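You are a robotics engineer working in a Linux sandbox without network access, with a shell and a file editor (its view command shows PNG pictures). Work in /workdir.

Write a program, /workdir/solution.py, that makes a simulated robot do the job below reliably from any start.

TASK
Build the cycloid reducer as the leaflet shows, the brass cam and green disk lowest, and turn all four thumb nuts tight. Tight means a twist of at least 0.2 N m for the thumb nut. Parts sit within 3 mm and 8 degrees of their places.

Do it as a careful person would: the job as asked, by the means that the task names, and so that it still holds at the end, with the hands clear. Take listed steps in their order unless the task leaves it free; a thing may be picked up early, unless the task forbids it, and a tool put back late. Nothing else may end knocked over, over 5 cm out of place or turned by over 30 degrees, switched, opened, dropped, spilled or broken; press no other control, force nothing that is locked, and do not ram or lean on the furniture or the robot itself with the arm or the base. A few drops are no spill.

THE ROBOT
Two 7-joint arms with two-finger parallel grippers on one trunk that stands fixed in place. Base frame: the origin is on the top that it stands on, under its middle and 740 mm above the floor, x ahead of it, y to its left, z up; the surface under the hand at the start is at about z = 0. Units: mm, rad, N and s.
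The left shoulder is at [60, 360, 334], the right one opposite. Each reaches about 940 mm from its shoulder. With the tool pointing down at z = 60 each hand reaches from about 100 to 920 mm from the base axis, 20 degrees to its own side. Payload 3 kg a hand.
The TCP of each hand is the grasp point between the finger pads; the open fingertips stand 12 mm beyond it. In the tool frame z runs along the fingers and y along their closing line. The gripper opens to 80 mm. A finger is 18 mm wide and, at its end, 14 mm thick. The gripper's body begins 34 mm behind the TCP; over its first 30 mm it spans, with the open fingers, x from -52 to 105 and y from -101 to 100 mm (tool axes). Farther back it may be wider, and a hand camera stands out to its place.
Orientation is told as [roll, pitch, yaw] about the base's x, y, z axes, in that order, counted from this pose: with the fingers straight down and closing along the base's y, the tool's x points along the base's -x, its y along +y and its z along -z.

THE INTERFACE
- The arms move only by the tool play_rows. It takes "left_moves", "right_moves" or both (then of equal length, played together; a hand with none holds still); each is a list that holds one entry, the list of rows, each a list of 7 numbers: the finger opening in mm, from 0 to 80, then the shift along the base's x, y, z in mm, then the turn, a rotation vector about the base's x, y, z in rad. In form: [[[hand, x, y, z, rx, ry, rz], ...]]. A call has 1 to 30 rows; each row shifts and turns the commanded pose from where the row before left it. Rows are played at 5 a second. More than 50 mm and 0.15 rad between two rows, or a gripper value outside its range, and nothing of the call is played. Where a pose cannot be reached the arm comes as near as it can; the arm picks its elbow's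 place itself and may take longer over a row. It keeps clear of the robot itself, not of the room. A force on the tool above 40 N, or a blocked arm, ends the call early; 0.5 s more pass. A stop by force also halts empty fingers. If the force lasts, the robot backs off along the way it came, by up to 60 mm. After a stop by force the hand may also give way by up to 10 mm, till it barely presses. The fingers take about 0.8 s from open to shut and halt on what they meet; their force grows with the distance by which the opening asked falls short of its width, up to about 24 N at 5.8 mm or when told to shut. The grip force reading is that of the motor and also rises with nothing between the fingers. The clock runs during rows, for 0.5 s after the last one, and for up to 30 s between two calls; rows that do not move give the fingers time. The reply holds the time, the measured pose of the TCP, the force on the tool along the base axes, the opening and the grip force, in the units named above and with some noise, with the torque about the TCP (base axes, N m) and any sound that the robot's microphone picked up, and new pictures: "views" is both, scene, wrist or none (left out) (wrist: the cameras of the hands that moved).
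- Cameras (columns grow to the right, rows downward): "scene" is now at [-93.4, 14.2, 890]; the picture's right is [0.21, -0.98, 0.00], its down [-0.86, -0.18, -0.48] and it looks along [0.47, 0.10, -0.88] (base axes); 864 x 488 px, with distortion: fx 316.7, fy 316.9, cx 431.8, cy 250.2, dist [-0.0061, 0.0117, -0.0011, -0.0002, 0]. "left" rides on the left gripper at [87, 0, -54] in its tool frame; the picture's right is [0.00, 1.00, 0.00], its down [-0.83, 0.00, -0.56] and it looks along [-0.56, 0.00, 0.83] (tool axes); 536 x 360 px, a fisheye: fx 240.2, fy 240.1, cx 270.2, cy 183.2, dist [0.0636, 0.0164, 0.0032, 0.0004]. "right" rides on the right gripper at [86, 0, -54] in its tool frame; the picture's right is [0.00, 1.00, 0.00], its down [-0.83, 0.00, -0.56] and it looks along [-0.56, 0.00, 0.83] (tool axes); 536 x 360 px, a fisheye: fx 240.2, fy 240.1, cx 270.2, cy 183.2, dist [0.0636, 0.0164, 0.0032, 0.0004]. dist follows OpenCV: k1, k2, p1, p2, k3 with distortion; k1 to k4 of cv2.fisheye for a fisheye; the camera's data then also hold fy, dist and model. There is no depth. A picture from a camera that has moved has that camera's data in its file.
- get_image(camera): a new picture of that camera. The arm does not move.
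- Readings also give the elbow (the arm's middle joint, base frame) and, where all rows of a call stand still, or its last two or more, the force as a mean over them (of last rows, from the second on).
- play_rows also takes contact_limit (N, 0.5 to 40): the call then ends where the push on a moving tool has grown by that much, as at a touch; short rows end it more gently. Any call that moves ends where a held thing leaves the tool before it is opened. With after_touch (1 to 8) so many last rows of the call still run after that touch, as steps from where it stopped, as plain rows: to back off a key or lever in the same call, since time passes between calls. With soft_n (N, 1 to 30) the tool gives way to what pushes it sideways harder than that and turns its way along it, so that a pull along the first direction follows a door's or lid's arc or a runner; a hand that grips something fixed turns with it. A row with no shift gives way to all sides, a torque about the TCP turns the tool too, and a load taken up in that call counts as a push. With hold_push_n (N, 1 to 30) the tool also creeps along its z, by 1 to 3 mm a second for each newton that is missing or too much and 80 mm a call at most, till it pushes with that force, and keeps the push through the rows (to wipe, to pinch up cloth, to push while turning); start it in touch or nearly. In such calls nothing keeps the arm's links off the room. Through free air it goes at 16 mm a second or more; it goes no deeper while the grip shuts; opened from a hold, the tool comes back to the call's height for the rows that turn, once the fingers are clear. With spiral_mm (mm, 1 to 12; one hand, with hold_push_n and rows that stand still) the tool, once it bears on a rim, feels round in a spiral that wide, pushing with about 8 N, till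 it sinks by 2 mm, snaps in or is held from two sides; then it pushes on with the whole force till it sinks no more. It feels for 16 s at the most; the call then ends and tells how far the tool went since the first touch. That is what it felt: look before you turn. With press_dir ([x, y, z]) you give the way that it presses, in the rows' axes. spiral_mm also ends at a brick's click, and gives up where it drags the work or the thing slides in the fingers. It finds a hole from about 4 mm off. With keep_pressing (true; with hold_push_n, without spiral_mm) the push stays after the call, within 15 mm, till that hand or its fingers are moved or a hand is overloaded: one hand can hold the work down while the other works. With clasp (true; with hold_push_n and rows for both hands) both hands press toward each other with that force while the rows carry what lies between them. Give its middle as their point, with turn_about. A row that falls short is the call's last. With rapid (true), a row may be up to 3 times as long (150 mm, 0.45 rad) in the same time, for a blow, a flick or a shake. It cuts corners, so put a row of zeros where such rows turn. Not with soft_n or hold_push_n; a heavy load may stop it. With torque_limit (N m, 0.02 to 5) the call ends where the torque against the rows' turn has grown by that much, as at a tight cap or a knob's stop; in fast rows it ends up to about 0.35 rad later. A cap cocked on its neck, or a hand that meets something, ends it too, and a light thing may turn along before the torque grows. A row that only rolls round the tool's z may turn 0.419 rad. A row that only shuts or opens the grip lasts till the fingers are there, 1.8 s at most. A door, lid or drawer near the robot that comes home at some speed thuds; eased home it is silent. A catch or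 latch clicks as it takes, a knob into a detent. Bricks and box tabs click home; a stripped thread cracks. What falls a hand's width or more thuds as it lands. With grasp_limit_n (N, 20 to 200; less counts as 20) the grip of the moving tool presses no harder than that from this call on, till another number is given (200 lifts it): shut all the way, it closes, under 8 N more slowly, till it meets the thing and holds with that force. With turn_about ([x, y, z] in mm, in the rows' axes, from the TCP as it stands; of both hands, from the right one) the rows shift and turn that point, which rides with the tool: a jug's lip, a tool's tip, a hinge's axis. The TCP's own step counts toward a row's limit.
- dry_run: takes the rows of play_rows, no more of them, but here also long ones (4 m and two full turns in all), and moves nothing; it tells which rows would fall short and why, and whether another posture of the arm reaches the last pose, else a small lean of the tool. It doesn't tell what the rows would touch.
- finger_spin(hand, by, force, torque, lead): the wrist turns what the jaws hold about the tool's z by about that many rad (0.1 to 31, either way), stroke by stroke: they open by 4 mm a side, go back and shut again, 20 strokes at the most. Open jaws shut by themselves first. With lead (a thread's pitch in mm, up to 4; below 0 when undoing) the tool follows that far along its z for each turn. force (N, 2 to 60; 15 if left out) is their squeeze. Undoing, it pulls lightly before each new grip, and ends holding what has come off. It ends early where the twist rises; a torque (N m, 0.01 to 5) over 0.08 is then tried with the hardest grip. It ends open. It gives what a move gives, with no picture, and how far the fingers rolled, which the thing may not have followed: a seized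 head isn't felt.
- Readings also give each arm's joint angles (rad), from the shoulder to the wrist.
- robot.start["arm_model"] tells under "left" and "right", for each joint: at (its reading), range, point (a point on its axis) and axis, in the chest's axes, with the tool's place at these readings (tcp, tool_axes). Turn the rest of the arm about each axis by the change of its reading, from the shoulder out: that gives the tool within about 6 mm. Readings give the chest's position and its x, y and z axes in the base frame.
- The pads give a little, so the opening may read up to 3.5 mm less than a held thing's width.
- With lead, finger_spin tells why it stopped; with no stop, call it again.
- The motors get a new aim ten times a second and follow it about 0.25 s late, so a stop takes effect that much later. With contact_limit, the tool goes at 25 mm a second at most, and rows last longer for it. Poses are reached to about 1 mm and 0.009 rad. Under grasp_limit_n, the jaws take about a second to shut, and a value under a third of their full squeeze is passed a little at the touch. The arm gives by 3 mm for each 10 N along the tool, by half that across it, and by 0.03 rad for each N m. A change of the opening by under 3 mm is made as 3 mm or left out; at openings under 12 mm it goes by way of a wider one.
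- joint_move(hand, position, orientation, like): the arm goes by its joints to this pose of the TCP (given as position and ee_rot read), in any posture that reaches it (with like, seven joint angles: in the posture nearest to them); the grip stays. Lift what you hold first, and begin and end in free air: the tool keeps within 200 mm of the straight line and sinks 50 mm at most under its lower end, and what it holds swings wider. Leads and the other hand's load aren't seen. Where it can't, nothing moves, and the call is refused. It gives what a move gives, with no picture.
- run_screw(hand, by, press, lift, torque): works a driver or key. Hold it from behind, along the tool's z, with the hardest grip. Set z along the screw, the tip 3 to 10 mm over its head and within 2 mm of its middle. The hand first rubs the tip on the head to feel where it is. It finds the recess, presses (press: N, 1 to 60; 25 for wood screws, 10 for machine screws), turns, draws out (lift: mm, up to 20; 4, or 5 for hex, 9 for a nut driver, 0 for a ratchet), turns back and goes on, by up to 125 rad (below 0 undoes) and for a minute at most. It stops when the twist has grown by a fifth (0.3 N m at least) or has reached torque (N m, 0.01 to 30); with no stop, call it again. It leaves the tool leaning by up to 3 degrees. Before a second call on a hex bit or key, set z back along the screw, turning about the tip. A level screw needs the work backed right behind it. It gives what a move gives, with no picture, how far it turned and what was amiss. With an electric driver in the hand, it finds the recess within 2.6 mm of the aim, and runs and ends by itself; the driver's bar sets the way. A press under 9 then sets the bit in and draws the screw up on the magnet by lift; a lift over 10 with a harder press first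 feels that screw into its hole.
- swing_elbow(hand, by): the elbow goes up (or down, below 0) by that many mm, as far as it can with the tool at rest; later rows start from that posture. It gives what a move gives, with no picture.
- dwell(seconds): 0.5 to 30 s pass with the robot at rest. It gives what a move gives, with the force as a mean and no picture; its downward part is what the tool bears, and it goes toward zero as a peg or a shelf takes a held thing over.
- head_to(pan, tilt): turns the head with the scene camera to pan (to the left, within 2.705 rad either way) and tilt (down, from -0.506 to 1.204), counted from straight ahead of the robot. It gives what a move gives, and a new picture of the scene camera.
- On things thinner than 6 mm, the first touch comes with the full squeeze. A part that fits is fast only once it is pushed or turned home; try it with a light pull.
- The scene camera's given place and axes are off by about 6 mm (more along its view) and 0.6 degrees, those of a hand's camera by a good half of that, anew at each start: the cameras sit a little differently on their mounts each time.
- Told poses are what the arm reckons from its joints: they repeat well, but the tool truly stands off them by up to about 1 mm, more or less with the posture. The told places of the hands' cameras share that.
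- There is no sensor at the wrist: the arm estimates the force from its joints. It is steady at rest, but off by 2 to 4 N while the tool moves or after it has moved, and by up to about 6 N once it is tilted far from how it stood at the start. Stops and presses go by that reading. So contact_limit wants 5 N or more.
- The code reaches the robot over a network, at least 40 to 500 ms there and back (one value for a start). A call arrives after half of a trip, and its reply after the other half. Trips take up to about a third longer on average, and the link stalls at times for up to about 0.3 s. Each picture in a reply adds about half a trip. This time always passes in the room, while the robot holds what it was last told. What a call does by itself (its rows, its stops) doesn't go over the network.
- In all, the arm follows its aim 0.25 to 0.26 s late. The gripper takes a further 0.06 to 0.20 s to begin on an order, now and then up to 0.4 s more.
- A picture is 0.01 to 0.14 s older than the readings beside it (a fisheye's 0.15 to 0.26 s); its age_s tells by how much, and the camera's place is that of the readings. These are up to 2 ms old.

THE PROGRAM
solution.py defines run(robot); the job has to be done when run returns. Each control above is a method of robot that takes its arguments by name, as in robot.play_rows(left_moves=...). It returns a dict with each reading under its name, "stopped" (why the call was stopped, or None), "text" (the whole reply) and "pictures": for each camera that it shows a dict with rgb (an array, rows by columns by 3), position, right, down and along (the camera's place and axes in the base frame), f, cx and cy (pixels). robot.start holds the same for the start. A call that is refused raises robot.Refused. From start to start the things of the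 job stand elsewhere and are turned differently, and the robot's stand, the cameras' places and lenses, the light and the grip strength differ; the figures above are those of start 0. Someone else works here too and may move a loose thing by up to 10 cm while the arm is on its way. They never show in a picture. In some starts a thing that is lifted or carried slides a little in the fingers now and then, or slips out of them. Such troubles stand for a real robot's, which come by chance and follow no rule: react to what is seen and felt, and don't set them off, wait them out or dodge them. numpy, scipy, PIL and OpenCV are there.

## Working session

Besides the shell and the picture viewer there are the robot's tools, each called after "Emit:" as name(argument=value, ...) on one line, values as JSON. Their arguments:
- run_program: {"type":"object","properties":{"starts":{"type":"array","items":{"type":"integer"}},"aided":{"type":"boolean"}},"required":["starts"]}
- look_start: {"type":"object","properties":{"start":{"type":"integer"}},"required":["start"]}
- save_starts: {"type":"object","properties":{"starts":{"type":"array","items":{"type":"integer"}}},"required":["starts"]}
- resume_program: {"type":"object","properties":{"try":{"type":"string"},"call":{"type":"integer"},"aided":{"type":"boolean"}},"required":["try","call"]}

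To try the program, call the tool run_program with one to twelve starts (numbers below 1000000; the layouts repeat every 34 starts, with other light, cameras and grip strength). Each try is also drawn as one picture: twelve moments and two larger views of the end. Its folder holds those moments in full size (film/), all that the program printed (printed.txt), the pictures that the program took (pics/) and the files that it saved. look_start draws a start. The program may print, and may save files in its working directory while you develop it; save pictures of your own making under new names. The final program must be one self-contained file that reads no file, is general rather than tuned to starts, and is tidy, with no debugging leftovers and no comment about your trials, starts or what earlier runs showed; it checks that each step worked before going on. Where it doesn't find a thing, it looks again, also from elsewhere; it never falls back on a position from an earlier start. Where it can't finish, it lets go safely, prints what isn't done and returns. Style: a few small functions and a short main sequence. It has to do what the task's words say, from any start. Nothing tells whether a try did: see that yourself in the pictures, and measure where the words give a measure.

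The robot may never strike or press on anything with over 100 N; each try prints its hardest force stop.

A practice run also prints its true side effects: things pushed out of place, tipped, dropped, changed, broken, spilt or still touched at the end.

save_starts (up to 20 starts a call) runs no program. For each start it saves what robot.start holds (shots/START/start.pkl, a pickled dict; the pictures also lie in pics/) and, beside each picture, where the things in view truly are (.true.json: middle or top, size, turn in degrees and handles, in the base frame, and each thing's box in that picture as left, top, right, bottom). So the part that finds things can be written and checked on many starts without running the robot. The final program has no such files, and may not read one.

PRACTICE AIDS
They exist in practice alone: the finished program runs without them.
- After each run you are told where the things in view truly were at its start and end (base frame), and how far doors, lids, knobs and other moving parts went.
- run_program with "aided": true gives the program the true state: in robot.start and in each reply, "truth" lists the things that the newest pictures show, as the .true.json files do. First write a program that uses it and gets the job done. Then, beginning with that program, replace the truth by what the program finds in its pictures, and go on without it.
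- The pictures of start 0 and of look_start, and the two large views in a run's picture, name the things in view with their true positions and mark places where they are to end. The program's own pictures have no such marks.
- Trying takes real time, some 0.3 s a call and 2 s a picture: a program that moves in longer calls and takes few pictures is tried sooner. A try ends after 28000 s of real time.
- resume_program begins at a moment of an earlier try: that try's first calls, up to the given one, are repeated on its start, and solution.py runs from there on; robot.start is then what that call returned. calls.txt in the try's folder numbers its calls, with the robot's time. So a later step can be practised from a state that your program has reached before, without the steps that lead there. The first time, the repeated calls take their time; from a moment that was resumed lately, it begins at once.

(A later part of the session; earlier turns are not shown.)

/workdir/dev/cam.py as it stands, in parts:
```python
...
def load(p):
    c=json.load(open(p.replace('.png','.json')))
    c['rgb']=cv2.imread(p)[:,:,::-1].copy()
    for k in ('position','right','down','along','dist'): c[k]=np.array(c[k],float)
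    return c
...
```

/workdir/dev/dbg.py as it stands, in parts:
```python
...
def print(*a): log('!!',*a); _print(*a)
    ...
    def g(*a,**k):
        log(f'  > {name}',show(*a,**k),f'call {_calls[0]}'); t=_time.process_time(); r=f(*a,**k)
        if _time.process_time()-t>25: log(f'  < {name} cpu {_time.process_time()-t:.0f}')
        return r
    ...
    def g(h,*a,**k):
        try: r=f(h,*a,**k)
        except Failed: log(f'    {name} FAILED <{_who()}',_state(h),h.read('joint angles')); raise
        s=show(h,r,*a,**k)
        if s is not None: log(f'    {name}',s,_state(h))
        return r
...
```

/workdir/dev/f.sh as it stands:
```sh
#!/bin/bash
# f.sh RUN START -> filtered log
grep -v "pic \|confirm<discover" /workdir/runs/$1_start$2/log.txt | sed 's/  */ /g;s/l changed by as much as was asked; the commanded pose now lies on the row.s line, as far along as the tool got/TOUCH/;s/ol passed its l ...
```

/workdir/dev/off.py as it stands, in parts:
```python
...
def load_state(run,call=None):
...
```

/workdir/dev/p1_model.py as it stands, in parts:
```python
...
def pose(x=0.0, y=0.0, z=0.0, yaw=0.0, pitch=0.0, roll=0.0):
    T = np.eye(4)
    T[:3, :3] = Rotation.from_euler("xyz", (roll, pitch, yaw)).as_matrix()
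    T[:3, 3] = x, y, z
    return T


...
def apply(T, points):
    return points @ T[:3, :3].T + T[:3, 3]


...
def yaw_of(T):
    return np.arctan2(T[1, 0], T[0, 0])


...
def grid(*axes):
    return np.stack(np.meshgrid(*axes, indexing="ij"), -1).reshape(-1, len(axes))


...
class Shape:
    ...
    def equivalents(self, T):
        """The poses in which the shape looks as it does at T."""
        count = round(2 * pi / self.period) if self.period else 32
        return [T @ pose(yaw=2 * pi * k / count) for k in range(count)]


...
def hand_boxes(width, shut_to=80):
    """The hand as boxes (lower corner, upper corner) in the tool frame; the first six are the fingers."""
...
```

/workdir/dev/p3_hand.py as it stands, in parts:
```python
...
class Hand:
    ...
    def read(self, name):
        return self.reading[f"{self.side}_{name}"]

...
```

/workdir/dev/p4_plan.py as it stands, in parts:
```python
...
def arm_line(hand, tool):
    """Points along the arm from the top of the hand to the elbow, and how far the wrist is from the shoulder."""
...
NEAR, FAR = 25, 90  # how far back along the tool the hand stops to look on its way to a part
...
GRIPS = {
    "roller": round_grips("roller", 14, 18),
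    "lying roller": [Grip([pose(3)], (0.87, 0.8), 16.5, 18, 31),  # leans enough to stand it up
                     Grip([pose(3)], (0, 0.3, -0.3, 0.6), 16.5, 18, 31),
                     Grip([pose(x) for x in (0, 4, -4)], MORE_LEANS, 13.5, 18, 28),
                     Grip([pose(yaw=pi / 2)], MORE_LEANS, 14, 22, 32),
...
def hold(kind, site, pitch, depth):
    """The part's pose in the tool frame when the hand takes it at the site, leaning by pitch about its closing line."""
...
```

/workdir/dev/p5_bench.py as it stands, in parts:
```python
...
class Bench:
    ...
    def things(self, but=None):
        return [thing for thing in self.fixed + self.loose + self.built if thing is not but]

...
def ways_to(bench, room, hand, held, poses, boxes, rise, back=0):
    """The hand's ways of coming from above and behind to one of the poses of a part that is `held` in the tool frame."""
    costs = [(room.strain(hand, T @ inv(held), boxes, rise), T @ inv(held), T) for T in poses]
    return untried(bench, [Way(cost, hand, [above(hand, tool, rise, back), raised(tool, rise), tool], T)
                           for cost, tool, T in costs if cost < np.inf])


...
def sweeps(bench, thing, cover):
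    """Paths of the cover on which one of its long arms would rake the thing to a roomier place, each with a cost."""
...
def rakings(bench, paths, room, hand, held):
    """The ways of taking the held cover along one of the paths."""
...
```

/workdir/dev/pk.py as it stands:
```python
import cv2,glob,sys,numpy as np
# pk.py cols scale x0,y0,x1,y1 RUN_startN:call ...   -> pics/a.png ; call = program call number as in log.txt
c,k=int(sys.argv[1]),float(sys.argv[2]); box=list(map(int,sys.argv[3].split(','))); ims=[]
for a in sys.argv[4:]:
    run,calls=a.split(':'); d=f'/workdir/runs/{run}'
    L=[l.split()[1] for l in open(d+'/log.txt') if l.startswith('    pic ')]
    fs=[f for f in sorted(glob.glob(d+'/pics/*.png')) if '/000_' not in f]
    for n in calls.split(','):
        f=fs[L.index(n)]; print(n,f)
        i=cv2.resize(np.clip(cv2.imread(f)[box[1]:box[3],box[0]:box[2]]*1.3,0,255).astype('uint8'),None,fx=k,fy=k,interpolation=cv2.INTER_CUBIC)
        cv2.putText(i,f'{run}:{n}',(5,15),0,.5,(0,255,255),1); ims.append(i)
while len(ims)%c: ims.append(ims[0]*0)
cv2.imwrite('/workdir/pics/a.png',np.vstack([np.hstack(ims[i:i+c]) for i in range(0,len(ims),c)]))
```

View /workdir/pics/a.png

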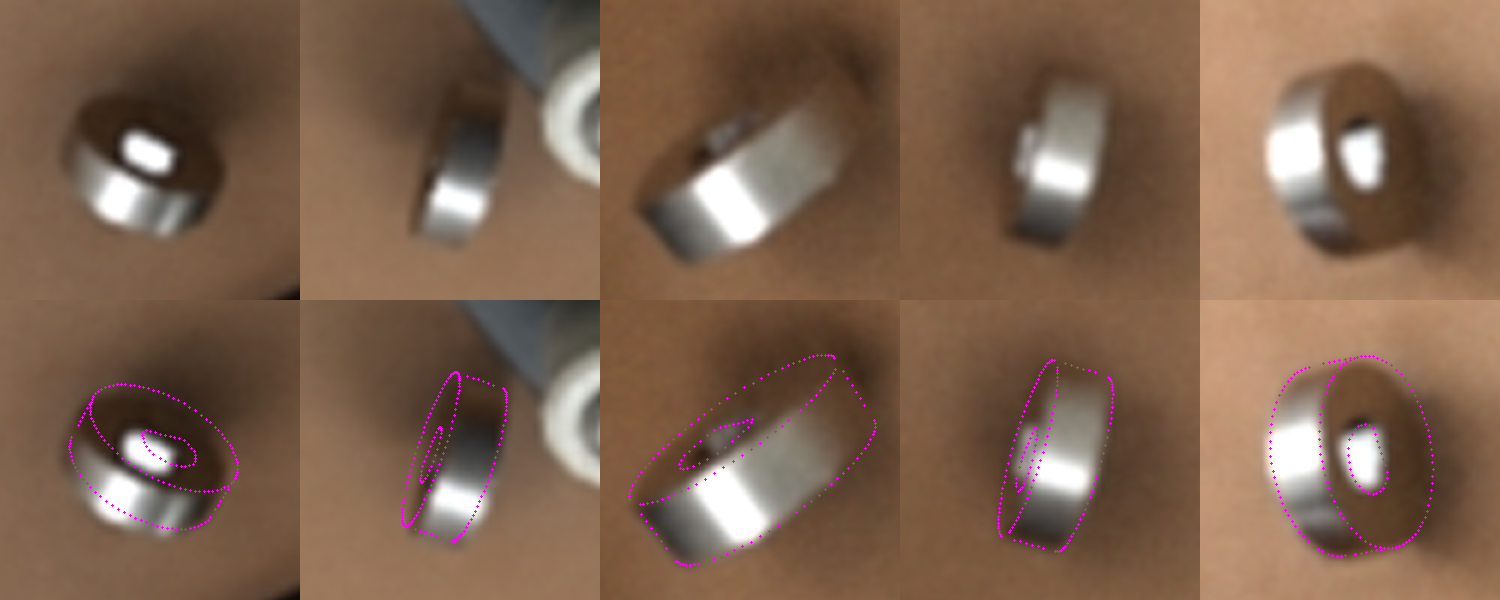

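```bash
cd /workdir; W=230 dev/f.sh 043 2 | awk '/cannot be reached from here/{f=1} f' | grep -v "close_in" | head -80
```

```text
!! Trying again: the roller cannot be reached from here.
 > install ROLLER call 309
 reaches NO choose [ 171. -319.1 22.5] fall short: row 21, 22, 23, 24 (row 21: the arm is stretched; short by 12.0 mm and 0.017 rad; no clear posture reaches t l [ 500. 360.7 559.9] F [ 0.5 0.6 2.3] w 24.8 el 7 
 reaches NO choose [ 175.1 -316. 22.4] fall short: row 22, 23 (row 22: the arm would meet the robot's body; short by 41.0 mm and 0.0 rad; no clear posture reac l [ 500. 360.7 559.9] F [ 0.5 0.6 2.3] w 24.8 el 7 
 reaches NO choose [ 175.6 -318.6 22.4] fall short: row 22, 23 (row 22: the arm would meet the robot's body; short by 51.0 mm and 0.0 rad; no clear posture reac l [ 500. 360.7 559.9] F [ 0.5 0.6 2.3] w 24.8 el 7 
 reaches NO choose [ 175.1 -321.3 22.4] fall short: row 23, 24 (row 23: the arm would meet the other arm; short by 77.0 mm and 0.0 rad; no clear posture reaches l [ 500. 360.7 559.9] F [ 0.5 0.6 2.3] w 24.8 el 7 
 reaches NO choose [ 175.8 -317.2 22.8] fall short: row 22, 23 (row 22: the arm would meet the robot's body; short by 15.0 mm and 0.0 rad; no clear posture reac l [ 500. 360.7 559.9] F [ 0.5 0.6 2.3] w 24.8 el 7 
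 reaches NO choose [ 175.8 -320. 22.8] fall short: row 23, 24 (row 23: the arm would meet the robot's body; short by 28.0 mm and 0.0 rad; no clear posture reac l [ 500. 360.7 559.9] F [ 0.5 0.6 2.3] w 24.8 el 7 
 reaches NO choose [ 172.7 -316. 22.8] fall short: row 22, 23 (row 22: the arm would meet the robot's body; short by 25.0 mm and 0.0 rad; no clear posture reac l [ 500. 360.7 559.9] F [ 0.5 0.6 2.3] w 24.8 el 7 
 reaches NO choose [ 165.2 -320.1 22.8] fall short: row 22, 23 (row 22: the arm would meet the robot's body; short by 37.0 mm and 0.0 rad; no clear posture reac l [ 500. 360.7 559.9] F [ 0.5 0.6 2.3] w 24.8 el 7 
 reaches NO choose [ 165. -318.6 22.8] fall short: row 22, 23 (row 22: the arm would meet the robot's body; short by 45.0 mm and 0.0 rad; no clear posture reac l [ 500. 360.7 559.9] F [ 0.5 0.6 2.3] w 24.8 el 7 
 reaches NO choose [ 165.1 -317.5 22.8] fall short: row 23, 24 (row 23: the arm would meet the robot's body; short by 53.0 mm and 0.0 rad; no clear posture reac l [ 500. 360.7 559.9] F [ 0.5 0.6 2.3] w 24.8 el 7 
 reaches NO choose [ 175.2 -292.1 21.8] fall short: row 22, 23 (row 22: the arm would meet the robot's body; short by 65.0 mm and 0.0 rad; no clear posture reac l [ 500. 360.7 559.9] F [ 0.5 0.6 2.3] w 24.8 el 7 
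 reaches NO choose [ 169.9 -291.4 21.8] fall short: row 22, 23 (row 22: the arm would meet the robot's body; short by 67.0 mm and 0.0 rad; no clear posture reac l [ 500. 360.7 559.9] F [ 0.5 0.6 2.3] w 24.8 el 7 
 reaches NO choose [ 162.4 -292. 22.4] fall short: row 21, 22 (row 21: the arm would meet the robot's body; short by 46.0 mm and 0.0 rad; no clear posture reac l [ 500. 360.7 559.9] F [ 0.5 0.6 2.3] w 24.8 el 7 
 reaches NO choose [ 168.1 -291.2 22.8] fall short: row 22, 23 (row 22: the arm would meet the robot's body; short by 13.0 mm and 0.0 rad; no clear posture reac l [ 500. 360.7 559.9] F [ 0.5 0.6 2.3] w 24.8 el 7 
 reaches NO choose [ 170.5 -291.6 22.8] fall short: row 22, 23 (row 22: the arm would meet the robot's body; short by 13.0 mm and 0.0 rad; no clear posture reac l [ 500. 360.7 559.9] F [ 0.5 0.6 2.3] w 24.8 el 7 
 reaches NO choose [ 179.2 -344.1 22.7] fall short: row 23, 24 (row 23: the arm would meet the robot's body; short by 15.0 mm and 0.0 rad; no clear posture reac l [ 500. 360.7 559.9] F [ 0.5 0.6 2.3] w 24.8 el 7 
 reaches NO choose [ 187. -338.6 22.4] fall short: row 22, 23 (row 22: the arm would meet the robot's body; short by 37.0 mm and 0.0 rad; no clear posture reac l [ 500. 360.7 559.9] F [ 0.5 0.6 2.3] w 24.8 el 7 
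 reaches NO choose [ 182.7 -341.8 22.4] fall short: row 23, 24 (row 23: the arm would meet the robot's body; short by 46.0 mm and 0.0 rad; no clear posture reac l [ 500. 360.7 559.9] F [ 0.5 0.6 2.3] w 24.8 el 7 
 reaches NO choose [ 177.9 -344.1 22.4] fall short: row 23, 24 (row 23: the arm would meet the robot's body; short by 53.0 mm and 0.0 rad; no clear posture reac l [ 500. 360.7 559.9] F [ 0.5 0.6 2.3] w 24.8 el 7 
 reaches NO choose [ 192.1 -332.7 21.8] fall short: row 22, 23 (row 22: the arm would meet the robot's body; short by 49.0 mm and 0.0 rad; no clear posture reac l [ 500. 360.7 559.9] F [ 0.5 0.6 2.3] w 24.8 el 7 
 reaches NO choose [ 170.2 -345.6 22.8] fall short: row 23, 24 (row 23: the arm would meet the robot's body; short by 38.0 mm and 0.0 rad; no clear posture reac l [ 500. 360.7 559.9] F [ 0.5 0.6 2.3] w 24.8 el 7 
 > grasp left cover [ 460.5 100.8 0. ] tilt 0.00 grip [0] polar [455.9 -26.9 13.7 -24.6 -0. 0. ] call 336
 feel_to [-0.7 -0.6 0.6 0. -0. -0.1] l [ 465. 153.8 49.3] F [-1.1 -0.1 2.6] w 24.8 el 18 
 feel_to [-0.3 -0.4 0.3 0.1 -0. -0.1] l [ 465.5 154. 23.9] F [-1.8 -0.2 2.2] w 24.8 el 19 
 feel_to [-0.1 -0.4 0.5 0.1 -0. -0.1] l [ 465.7 154. 14.1] F [ 0.3 -0.2 1.4] w 24.8 el 19 
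 grip l [ 465.7 154.1 14.2] F [ 0. 0.2 1.5] w 17.3 el 18 
 fit inspect cover 0.97 [ 1. -0.2 0.1 0.4 0.2 0.2] at [-51.8 0.2 14.1]
 feel_to [13.5 -2.9 6.6 -0.2 -0.7 -0.3] l [ 269.5 -380.5 78.6] F [ 3.5 -1.9 -0.1] w 17.6 el 65 TOUCH
 feel_to [12.6 3.5 -0.3 -0.2 -0.4 0. ] l [ 268.6 -374.1 71.7] F [10.4 -5.6 2.7] w 17.6 el 67 
 move FAILED <rake l [ 284. -408.5 140.5] F [-1.2 -1.5 -0.1] w 17.3 el 67 [0.963, 1.031, 0.56, 1.134, -0.723, 0.965, -1.468]
!! Trying again: the left hand did not get to its place.
 > install ROLLER call 353
 > put_aside tilt 0.01 call 353
 REFUSED joint_move it found no way there; nothing moved
 REFUSED joint_move it found no way there; nothing moved
 feel_to FAILED <put_aside l [ 368.8 105. 20.5] F [-0.1 -1.6 4.5] w 0.0 el 79 stopped in row 7 (left hand): the held thing left the tool; the commanded pose is now the measured one [0.143, 0.417, 0.377, 2.609, -0.846, 0.209, -1.52
!! Trying again: the part slipped out of the fingers.
 > install ROLLER call 359
 joint_move left [0.456, 0.374, 0.138, 2.656, -0.436, 0.12, -1.829] None
 joint_move left [0.688, 0.363, -0.003, 2.67, -0.049, 0.108, -2.114] None
 reaches NO choose [ 171.6 -315.5 22.8] fall short: row 13, 14 (row 13: the arm would meet the robot's body; short by 22.0 mm and 0.0 rad; no clear posture reac l [ 341.8 129. 186.9] F [-1.9 -0.9 -0.7] w 0.0 el 11 
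 reaches NO choose [ 172.2 -317.3 22.8] fall short: row 15, 16 (row 15: the arm would meet the robot's body; short by 25.0 mm and 0.0 rad; no clear posture reac l [ 341.8 129. 186.9] F [-1.9 -0.9 -0.7] w 0.0 el 11 
 reaches NO choose [ 172. -319.1 22.8] fall short: row 18, 19 (row 18: the arm would meet the robot's body; short by 37.0 mm and 0.0 rad; no clear posture reac l [ 341.8 129. 186.9] F [-1.9 -0.9 -0.7] w 0.0 el 11 
 reaches NO choose [ 174.4 -315.6 22.8] fall short: row 14, 15 (row 14: the arm would meet the robot's body; short by 14.0 mm and 0.0 rad; no clear posture reac l [ 341.8 129. 186.9] F [-1.9 -0.9 -0.7] w 0.0 el 11 
 reaches NO choose [ 174.6 -318.5 22.8] fall short: row 16, 17 (row 16: the arm would meet the robot's body; short by 25.0 mm and 0.0 rad; no clear posture reac l [ 341.8 129. 186.9] F [-1.9 -0.9 -0.7] w 0.0 el 11 
 reaches NO choose [ 175.1 -319.3 22.7] fall short: row 12, 13 (row 12: the arm would meet the robot's body; short by 17.0 mm and 0.0 rad; no clear posture reac l [ 341.8 129. 186.9] F [-1.9 -0.9 -0.7] w 0.0 el 11 
 reaches NO choose [ 173.9 -291.3 21.8] fall short: row 16, 17 (row 16: the arm would meet the robot's body; short by 65.0 mm and 0.0 rad; no clear posture reac l [ 341.8 129. 186.9] F [-1.9 -0.9 -0.7] w 0.0 el 11 
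 reaches NO choose [ 168.6 -290.5 21.8] fall short: row 14, 15 (row 14: the arm would meet the robot's body; short by 67.0 mm and 0.0 rad; no clear posture reac l [ 341.8 129. 186.9] F [-1.9 -0.9 -0.7] w 0.0 el 11 
 reaches NO choose [ 161.2 -291.1 22.4] fall short: row 12, 13 (row 12: the arm would meet the robot's body; short by 48.0 mm and 0.0 rad; no clear posture reac l [ 341.8 129. 186.9] F [-1.9 -0.9 -0.7] w 0.0 el 11 
 reaches NO choose [ 166.8 -290.4 22.8] fall short: row 15, 16 (row 15: the arm would meet the robot's body; short by 14.0 mm and 0.0 rad; no clear posture reac l [ 341.8 129. 186.9] F [-1.9 -0.9 -0.7] w 0.0 el 11 
 reaches NO choose [ 172.2 -290.8 22.8] fall short: row 17, 18 (row 17: the arm would meet the robot's body; short by 6.0 mm and 0.0 rad; no clear posture reach l [ 341.8 129. 186.9] F [-1.9 -0.9 -0.7] w 0.0 el 11 
 reaches NO choose [ 185.7 -337.7 22.4] fall short: row 12, 13 (row 12: the arm would meet the robot's body; short by 38.0 mm and 0.0 rad; no clear posture reac l [ 341.8 129. 186.9] F [-1.9 -0.9 -0.7] w 0.0 el 11 
 reaches NO choose [ 181.4 -340.9 22.4] fall short: row 12, 13 (row 12: the arm would meet the robot's body; short by 48.0 mm and 0.0 rad; no clear posture reac l [ 341.8 129. 186.9] F [-1.9 -0.9 -0.7] w 0.0 el 11 
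 reaches NO choose [ 179.5 -342.3 22.4] fall short: row 13, 14 (row 13: the arm would meet the robot's body; short by 48.0 mm and 0.0 rad; no clear posture reac l [ 341.8 129. 186.9] F [-1.9 -0.9 -0.7] w 0.0 el 11 
 reaches NO choose [ 168.9 -344.8 22.8] fall short: row 15, 16 (row 15: the arm would meet the robot's body; short by 39.0 mm and 0.0 rad; no clear posture reac l [ 341.8 129. 186.9] F [-1.9 -0.9 -0.7] w 0.0 el 11 
 reaches NO choose [ 190.8 -331.8 21.8] fall short: row 12, 13 (row 12: the arm would meet the robot's body; short by 53.0 mm and 0.0 rad; no clear posture reac l [ 341.8 129. 186.9] F [-1.9 -0.9 -0.7] w 0.0 el 11 
 joint_move left [0.106, -0.339, -0.08, 1.845, -0.031, 1.632, 0.024] None
 joint_move left [0.007, -0.337, -0.003, 1.843, -0.005, 1.632, 0.0] None
!! Trying again: the roller cannot be reached from here.
 > install ROLLER call 383
 reaches NO choose [ 171.6 -315.5 22.8] fall short: row 22, 23 (row 22: the arm would meet the robot's body; short by 22.0 mm and 0.0 rad; no clear posture reac l [ 500.3 359.1 559.7] F [ 1.2 0. 1.6] w 0.0 el 1 
 reaches NO choose [ 172.2 -317.3 22.8] fall short: row 22, 23 (row 22: the arm would meet the robot's body; short by 27.0 mm and 0.0 rad; no clear posture reac l [ 500.3 359.1 559.7] F [ 1.2 0. 1.6] w 0.0 el 1 
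 reaches NO choose [ 172. -319.1 22.8] fall short: row 23, 24 (row 23: the arm would meet the robot's body; short by 39.0 mm and 0.0 rad; no clear posture reac l [ 500.3 359.1 559.7] F [ 1.2 0. 1.6] w 0.0 el 1 
 reaches NO choose [ 174.4 -315.6 22.8] fall short: row 23, 24 (row 23: the arm would meet the robot's body; short by 15.0 mm and 0.0 rad; no clear posture reac l [ 500.3 359.1 559.7] F [ 1.2 0. 1.6] w 0.0 el 1 
 reaches NO choose [ 174.6 -318.5 22.8] fall short: row 22, 23 (row 22: the arm would meet the robot's body; short by 28.0 mm and 0.0 rad; no clear posture reac l [ 500.3 359.1 559.7] F [ 1.2 0. 1.6] w 0.0 el 1 
 reaches NO choose [ 175.1 -319.3 22.7] fall short: row 22, 23 (row 22: the arm would meet the robot's body; short by 17.0 mm and 0.0 rad; no clear posture reac l [ 500.3 359.1 559.7] F [ 1.2 0. 1.6] w 0.0 el 1 
 reaches NO choose [ 173.9 -291.3 21.8] fall short: row 22, 23 (row 22: the arm would meet the robot's body; short by 66.0 mm and 0.0 rad; no clear posture reac l [ 500.3 359.1 559.7] F [ 1.2 0. 1.6] w 0.0 el 1 
 reaches NO choose [ 168.6 -290.5 21.8] fall short: row 22, 23 (row 22: the arm would meet the robot's body; short by 67.0 mm and 0.0 rad; no clear posture reac l [ 500.3 359.1 559.7] F [ 1.2 0. 1.6] w 0.0 el 1 
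 reaches NO choose [ 161.2 -291.1 22.4] fall short: row 21, 22 (row 21: the arm would meet the robot's body; short by 48.0 mm and 0.0 rad; no clear posture reac l [ 500.3 359.1 559.7] F [ 1.2 0. 1.6] w 0.0 el 1 
 reaches NO choose [ 166.8 -290.4 22.8] fall short: row 22, 23 (row 22: the arm would meet the robot's body; short by 15.0 mm and 0.0 rad; no clear posture reac l [ 500.3 359.1 559.7] F [ 1.2 0. 1.6] w 0.0 el 1 
 reaches NO choose [ 172.2 -290.8 22.8] fall short: row 22, 23 (row 22: the arm would meet the robot's body; short by 7.0 mm and 0.0 rad; no clear posture reach l [ 500.3 359.1 559.7] F [ 1.2 0. 1.6] w 0.0 el 1 
 reaches NO choose [ 185.7 -337.7 22.4] fall short: row 22, 23 (row 22: the arm would meet the robot's body; short by 39.0 mm and 0.0 rad; no clear posture reac l [ 500.3 359.1 559.7] F [ 1.2 0. 1.6] w 0.0 el 1 
 reaches NO choose [ 181.4 -340.9 22.4] fall short: row 23, 24 (row 23: the arm would meet the robot's body; short by 49.0 mm and 0.0 rad; no clear posture reac l [ 500.3 359.1 559.7] F [ 1.2 0. 1.6] w 0.0 el 1 
 reaches NO choose [ 179.5 -342.3 22.4] fall short: row 23, 24 (row 23: the arm would meet the robot's body; short by 49.0 mm and 0.0 rad; no clear posture reac l [ 500.3 359.1 559.7] F [ 1.2 0. 1.6] w 0.0 el 1 
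 reaches NO choose [ 168.9 -344.8 22.8] fall short: row 23, 24 (row 23: the arm would meet the robot's body; short by 41.0 mm and 0.0 rad; no clear posture reac l [ 500.3 359.1 559.7] F [ 1.2 0. 1.6] w 0.0 el 1 
 reaches NO choose [ 190.8 -331.8 21.8] fall short: row 22, 23 (row 22: the arm would meet the robot's body; short by 56.0 mm and 0.0 rad; no clear posture reac l [ 500.3 359.1 559.7] F [ 1.2 0. 1.6] w 0.0 el 1 
 > grasp left cover [ 320.4 91.2 0. ] tilt 0.00 grip [0] polar [401.1 -39. 15.6 -78.5 -12. 7.9] call 405
 feel_to [-1.1 0.5 0.8 0.1 -0.4 0.2] l [ 375.9 111.4 50.6] F [-2.3 -0.5 1.7] w 24.1 el 53 
```

```bash
cd /workdir; for r in 039 040; do echo == $r; W=200 dev/f.sh $r 2 | grep -v "reaches NO" | awk '/grasp .* roller \[ ?1[67][0-9]\.?[0-9]? -31/{f=1} f' | head -24; done; W=230 dev/f.sh 043 2 | grep -v "reaches NO\|close_in" | awk '/call 405/{f=1} f' | head -40
```

```text
== 039
== 040
 > grasp left cover [ 320.4 91.2 0. ] tilt 0.00 grip [0] polar [401.1 -39. 15.6 -78.5 -12. 7.9] call 405
 feel_to [-1.1 0.5 0.8 0.1 -0.4 0.2] l [ 375.9 111.4 50.6] F [-2.3 -0.5 1.7] w 24.1 el 53 
 feel_to [-1. 0.8 0.9 0. -0.4 0.2] l [ 370. 109.6 26.3] F [-3.3 0.2 1.8] w 24.1 el 61 
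 feel_to [-0.6 1. 0.2 0. -0.4 0.2] l [ 370.4 109.8 15.6] F [-0.7 0.1 3.3] w 24.1 el 64 
 grip l [ 370.5 109.8 15.6] F [-3.5 0. 13. ] w 17.3 el 63 
 fit inspect cover 0.96 [ 1.5 0.5 0. -0.1 0.2 0.6] at [-46.8 0.4 27.8]
 feel_to [ 18.6 -17.2 27.4 -0.5 -1.1 0.4] l [ 269.3 -389.9 118.4] F [ 1.6 -1.2 -0.9] w 17.3 el 74 TOUCH
 feel_to [13. 3.3 5.3 -0.7 -1.3 0.6] l [ 263.7 -369.4 96.3] F [11.7 -3.6 4.8] w 17.3 el 80 
 move FAILED <rake l [ 275.7 -401.7 162.1] F [-2.5 0.1 -0.3] w 17.3 el 70 [0.915, 0.918, 0.532, 1.304, -0.517, 0.792, -1.583]
!! Trying again: the left hand did not get to its place.
 > install ROLLER call 422
 > put_aside tilt 0.00 call 422
 REFUSED joint_move it found no way there; nothing moved
 REFUSED joint_move it found no way there; nothing moved
 move FAILED <follow l [ 359.4 -219.5 197.7] F [ 0.2 -1.6 1.6] w 0.0 el 85 stopped in row 8 (left hand): the held thing left the tool; the commanded pose is now the measured one [0.457, 0.539, 0.696, 1.845, -0.398, 0.836, -2.019]
!! Trying again: the part slipped out of the fingers.
 > install ROLLER call 427
 joint_move left [0.824, 0.445, 0.286, 1.854, -0.106, 0.798, -2.203] None
 joint_move left [1.03, 0.428, 0.061, 1.854, 0.028, 0.796, -2.288] None
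 joint_move left [1.08, 0.302, 0.012, 2.1, -0.009, 0.742, 0.017] None
 joint_move left [0.946, 0.51, 0.042, 1.77, -0.024, 0.867, -1.682] None
 joint_move left [0.831, 0.353, 0.028, 2.018, -0.014, 0.775, 0.021] None
 joint_move left [0.717, 0.571, 0.038, 1.663, -0.024, 0.913, -1.681] None
 REFUSED joint_move it found no way there; nothing moved
 joint_move left [0.775, -0.236, 0.061, 2.803, 0.031, 0.576, -0.014] None
 joint_move left [0.284, -0.344, -0.223, 1.838, -0.07, 1.641, 0.066] None
 joint_move left [0.028, -0.333, -0.024, 1.838, -0.003, 1.637, 0.003] None
 joint_move right [1.033, -0.098, 0.031, 2.656, 0.017, 0.585, -1.766] None
 joint_move right [1.166, -0.136, 0.066, 2.625, 0.014, 0.853, 0.012] None
 joint_move right [-0.023, 0.037, -0.447, 2.496, 0.023, 0.614, -1.749] None
 joint_move right [-0.356, 0.033, -0.115, 2.496, 0.002, 0.614, -1.733] None
 joint_move right [-0.356, 0.033, -0.117, 2.496, 0.002, 0.614, -1.733] None
 joint_move right [-0.583, 0.002, -0.403, 2.599, -0.101, 1.138, -1.682] None
 joint_move left [1.363, 0.028, 0.117, 2.578, 0.086, 0.342, -1.81] None
 joint_move left [1.361, 0.028, 0.119, 2.578, 0.082, 0.342, -1.806] None
 joint_move left [0.0, -0.337, 0.002, 1.845, 0.0, 1.63, -0.002] None
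 joint_move right [1.318, -0.157, 0.166, 2.724, 0.049, 0.578, -1.789] None
 joint_move right [1.391, -0.157, 0.087, 2.724, 0.026, 0.578, -1.773] None
 joint_move right [-0.002, -0.333, 0.0, 1.838, 0.0, 1.639, -0.002] None
 joint_move left [1.388, -0.131, 0.094, 2.655, -0.033, 0.815, -1.745] None
```

```bash
cd /workdir/dev; cat > t_r3.py <<'E'
exec(open('/workdir/dev/off.py').read())
import matplotlib
B=load_state('043_start2',309); B2=load_state('043_start2',353)
h=B2.hands[0]; print(h.load.pose[:3,3]); 
for t in B.things(): print(t.kind,t.pose[:3,3])
# tool orientation from the goal stored after the failure
for p in [(269.5,-380.5,78.6),(268.6,-374.1,71.7),(256,-377.6,72),(284,-408.5,140.5)]:
    T=h.goal.copy(); T[:3,3]=p
    P=apply(T,h.load.points); r=norm(P[:,:2]-(60,-360),axis=1); k=r.argmin()
    print(p,'cover nearest',P[k],r[k],'lowest',P[:,2].min(), 'centre',apply(T,h.load.pose[:3,3]))
    for i,(lo,hi) in enumerate(hand_boxes(17)):
        Q=apply(T,grid(*np.linspace(lo,hi,6).T)); r=norm(Q[:,:2]-(60,-360),axis=1); k=r.argmin()
        if i>5: print('   box',i,Q[k],r[k].round())
print(h.goal)
E
python3 t_r3.py; grep "pic " ../runs/043_start2/log.txt | awk '$2>295 && $2<360' | tr '\n' ' '
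```

```text
    pic 334 left     pic 339 left     pic 341 left     pic 347 left Traceback (most recent call last):
  File "/workdir/dev/t_r3.py", line 2, in <module>
    import matplotlib
ModuleNotFoundError: No module named 'matplotlib'
```

```bash
cd /workdir/dev; sed -i '/import matplotlib/d' t_r3.py; python3 t_r3.py; python3 pk.py 2 1.5 0,0,536,360 043_start2:334; cp ../pics/a.png ../pics/b.png; ls ../runs/043_start2/film
```

```text
[-51.76   0.21  14.09]
mast [0. 0. 0.]
arm [ 60.1 359.9   0. ]
arm [  60.1 -360.1    0. ]
base [ 310.15 -149.73    0.09]
leaflet [ 569.51 -166.53    0.  ]
rack [ 281.93 -399.76    0.05]
cover [460.52 100.77   0.03]
green disk [131.82 167.52  -0.06]
yellow disk [391.33 269.02  -0.02]
flange [471.17 -68.23   0.  ]
bearing [ 431.38 -362.63    0.02]
brass cam [126.21 -66.31  -0.  ]
steel cam [ 84.79 -12.27  -0.  ]
nut [ 520.86 -368.62   -0.  ]
nut [ 369.13 -486.51   -0.  ]
nut [ 410.67 -298.12   -0.  ]
roller [ 168.73 -318.64    0.  ]
nut [ 468.33 -241.25   -0.  ]
roller [ 254.15 -149.38   78.09]
roller [ 366.15 -150.07   78.09]
roller [ 309.8  -205.72   78.09]
roller [ 349.99 -110.37   78.09]
roller [310.49 -93.73  78.09]
roller [ 349.5  -189.57   78.09]
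roller [ 270.31 -189.08   78.09]
(269.5, -380.5, 78.6) cover nearest [ 152.9  -333.88   46.73] 96.50172974223796 lowest 38.542496885117444 centre [ 220.74 -385.83   56.89]
   box 6 [ 226.27 -341.55  203.92] 167.0
   box 7 [ 203.39 -354.78  147.81] 143.0
   box 8 [ 326.39 -348.12  169.22] 267.0
   box 9 [ 273.78 -356.67  178.19] 214.0
   box 10 [ 178.31 -357.95  367.53] 118.0
(268.6, -374.1, 71.7) cover nearest [ 155.37 -380.29   47.78] 97.50556912070982 lowest 31.642496885117453 centre [ 219.84 -379.43   49.99]
   box 6 [ 225.37 -335.15  197.02] 167.0
   box 7 [ 202.73 -355.09  141.96] 143.0
   box 8 [ 325.71 -348.04  163.3 ] 266.0
   box 9 [ 272.99 -353.43  171.79] 213.0
   box 10 [ 177.41 -351.55  360.63] 118.0
(256, -377.6, 72) cover nearest [ 139.4  -330.98   40.13] 84.5363126939647 lowest 31.94249688511745 centre [ 207.24 -382.93   50.29]
   box 6 [ 212.77 -338.65  197.32] 154.0
   box 7 [ 190.13 -358.59  142.26] 130.0
   box 8 [ 313.11 -351.54  163.6 ] 253.0
   box 9 [ 260.28 -353.77  171.59] 200.0
   box 10 [ 164.81 -355.05  360.93] 105.0
(284, -408.5, 140.5) cover nearest [ 167.4  -361.88  108.63] 107.4174331385725 lowest 100.44249688511745 centre [ 235.24 -413.83  118.79]
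   box 6 [ 240.77 -369.55  265.82] 181.0
   box 7 [ 217.89 -382.78  209.71] 160.0
   box 8 [ 340.89 -376.12  231.12] 281.0
   box 9 [ 288.28 -384.67  240.09] 230.0
   box 10 [ 191.93 -360.67  425.48] 132.0
[[   0.99    0.03    0.16  284.  ]
 [   0.06   -0.99   -0.15 -408.5 ]
 [   0.15    0.15   -0.98  140.5 ]
 [   0.      0.      0.      1.  ]]
334 /workdir/runs/043_start2/pics/383_left.png
00_0s.png
01_46s.png
02_93s.png
03_177s.png
04_284s.png
05_447s.png
06_700s.png
07_881s.png
08_1093s.png
09_1353s.png
10_1682s.png
11_1996s.png
```

View /workdir/pics/b.png

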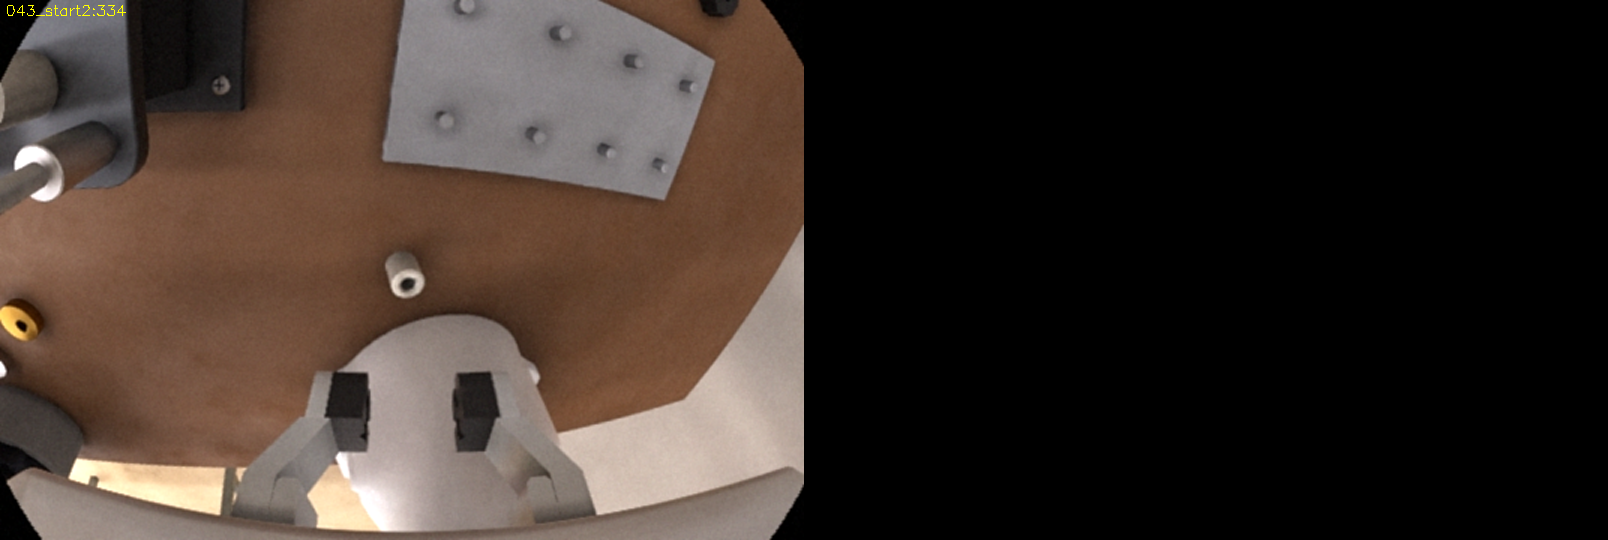

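```bash
cd /workdir/dev; cat > t_r4.py <<'E'
exec(open('/workdir/dev/off.py').read())
for run,call in (('043_start2',309),):
    B=load_state(run,call)
    for h in B.hands: h.goal=h.home
    th=[t for t in B.loose if t.part=='roller'][0]; cover=[t for t in B.loose if t.part=='cover'][0]
    t=time.time(); paths=sweeps(B,th,cover); print(len(paths),time.time()-t)
    print([(round(c,1),round(yaw_of(pose(yaw=np.arctan2(*(p[3]-p[2])[1::-1,3]))),2),round(norm((p[3]-p[2])[:2,3])),round(np.arccos(p[2][2,2]),2)) for c,p in paths])
    room=B.room(cover); g=GRIPS['cover'][0]
    for h in B.hands:
      for site in g.sites:
        for pitch in (0,.25,-.25,.5,-.5,.7):
            held=hold('cover',site,pitch,g.depth)
            picks=ways_to(B,room,h,held,cover.shape.equivalents(cover.pose),hand_boxes(24,17),10,FAR)
            W=rakings(B,paths,room,h,held)
            def top(w): return round(min(norm(arm_line(h,T)[0][:2,:2]-(60,-360),axis=1).min() for T in w.path[2:4]))
            print(h.side,round(yaw_of(site),1),pitch,'pick',[round(p.cost,1) for p in picks[:1]],len(W),[(round(w.cost,1),top(w),round(min(arm_line(h,T)[1] for T in w.path))) for w in W[:4]], 'max top',max([top(w) for w in W]+[0]))
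E
python3 t_r4.py | sed 's/np.float64//g'
```

```text
14 6.619098424911499
[(-43.4, (0.84), 80, (0.2)), (-43.0, (0.84), 80, (0.35)), ((-42.8), (0.99), 80, (0.2)), ((-42.4), (0.99), 80, (0.35)), (-38.8, (0.84), 110, (0.2)), (-38.4, (0.84), 110, (0.35)), ((-37.9), (0.84), 50, (0.2)), ((-37.4), (0.84), 50, (0.35)), ((-37.3), (0.99), 50, (0.2)), ((-36.9), (0.99), 50, (0.35)), ((-36.6), (1.14), 50, (0.2)), ((-36.2), (1.14), 50, (0.35)), ((-35.8), (1.29), 50, (0.2)), ((-35.3), (1.29), 50, (0.35))]
left 0.0 0 pick [(0.3)] 1 [((-26.9), 149, 642)] max top 149
left 0.0 0.25 pick [(0.9)] 1 [((-31.5), 215, 633)] max top 215
left 0.0 -0.25 pick [(1.2)] 0 [] max top 0
left 0.0 0.5 pick [(1.4)] 2 [((-29.5), 240, 618), ((-28.4), 256, 652)] max top 256
left 0.0 -0.5 pick [(5.3)] 1 [((-20.4), 178, 588)] max top 178
left 0.0 0.7 pick [(7.1)] 2 [((-26.7), 273, 637), ((-25.5), 292, 671)] max top 292
left 3.1 0 pick [(0.4)] 2 [((-33.9), 168, 621), ((-25.8), 149, 642)] max top 168
left 3.1 0.25 pick [(1.1)] 0 [] max top 0
left 3.1 -0.25 pick [(1.5)] 2 [((-33.5), 196, 602), ((-32.6), 215, 633)] max top 215
left 3.1 0.5 pick [(1.5)] 0 [] max top 0
left 3.1 -0.5 pick [(5.2)] 2 [((-30.5), 240, 618), ((-29.5), 256, 652)] max top 256
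left 3.1 0.7 pick [(1.9)] 0 [] max top 0
right 0.0 0 pick [(0.3)] 0 [] max top 0
right 0.0 0.25 pick [(0.7)] 0 [] max top 0
right 0.0 -0.25 pick [(0.7)] 0 [] max top 0
right 0.0 0.5 pick [(2.7)] 0 [] max top 0
right 0.0 -0.5 pick [(5.6)] 0 [] max top 0
right 0.0 0.7 pick [(4.6)] 1 [((-31.9), 234, 237)] max top 234
right 3.1 0 pick [(0.3)] 0 [] max top 0
right 3.1 0.25 pick [(0.7)] 0 [] max top 0
right 3.1 -0.25 pick [(1.5)] 0 [] max top 0
right 3.1 0.5 pick [(1.1)] 0 [] max top 0
right 3.1 -0.5 pick [(6.3)] 0 [] max top 0
right 3.1 0.7 pick [(1.5)] 0 [] max top 0
```

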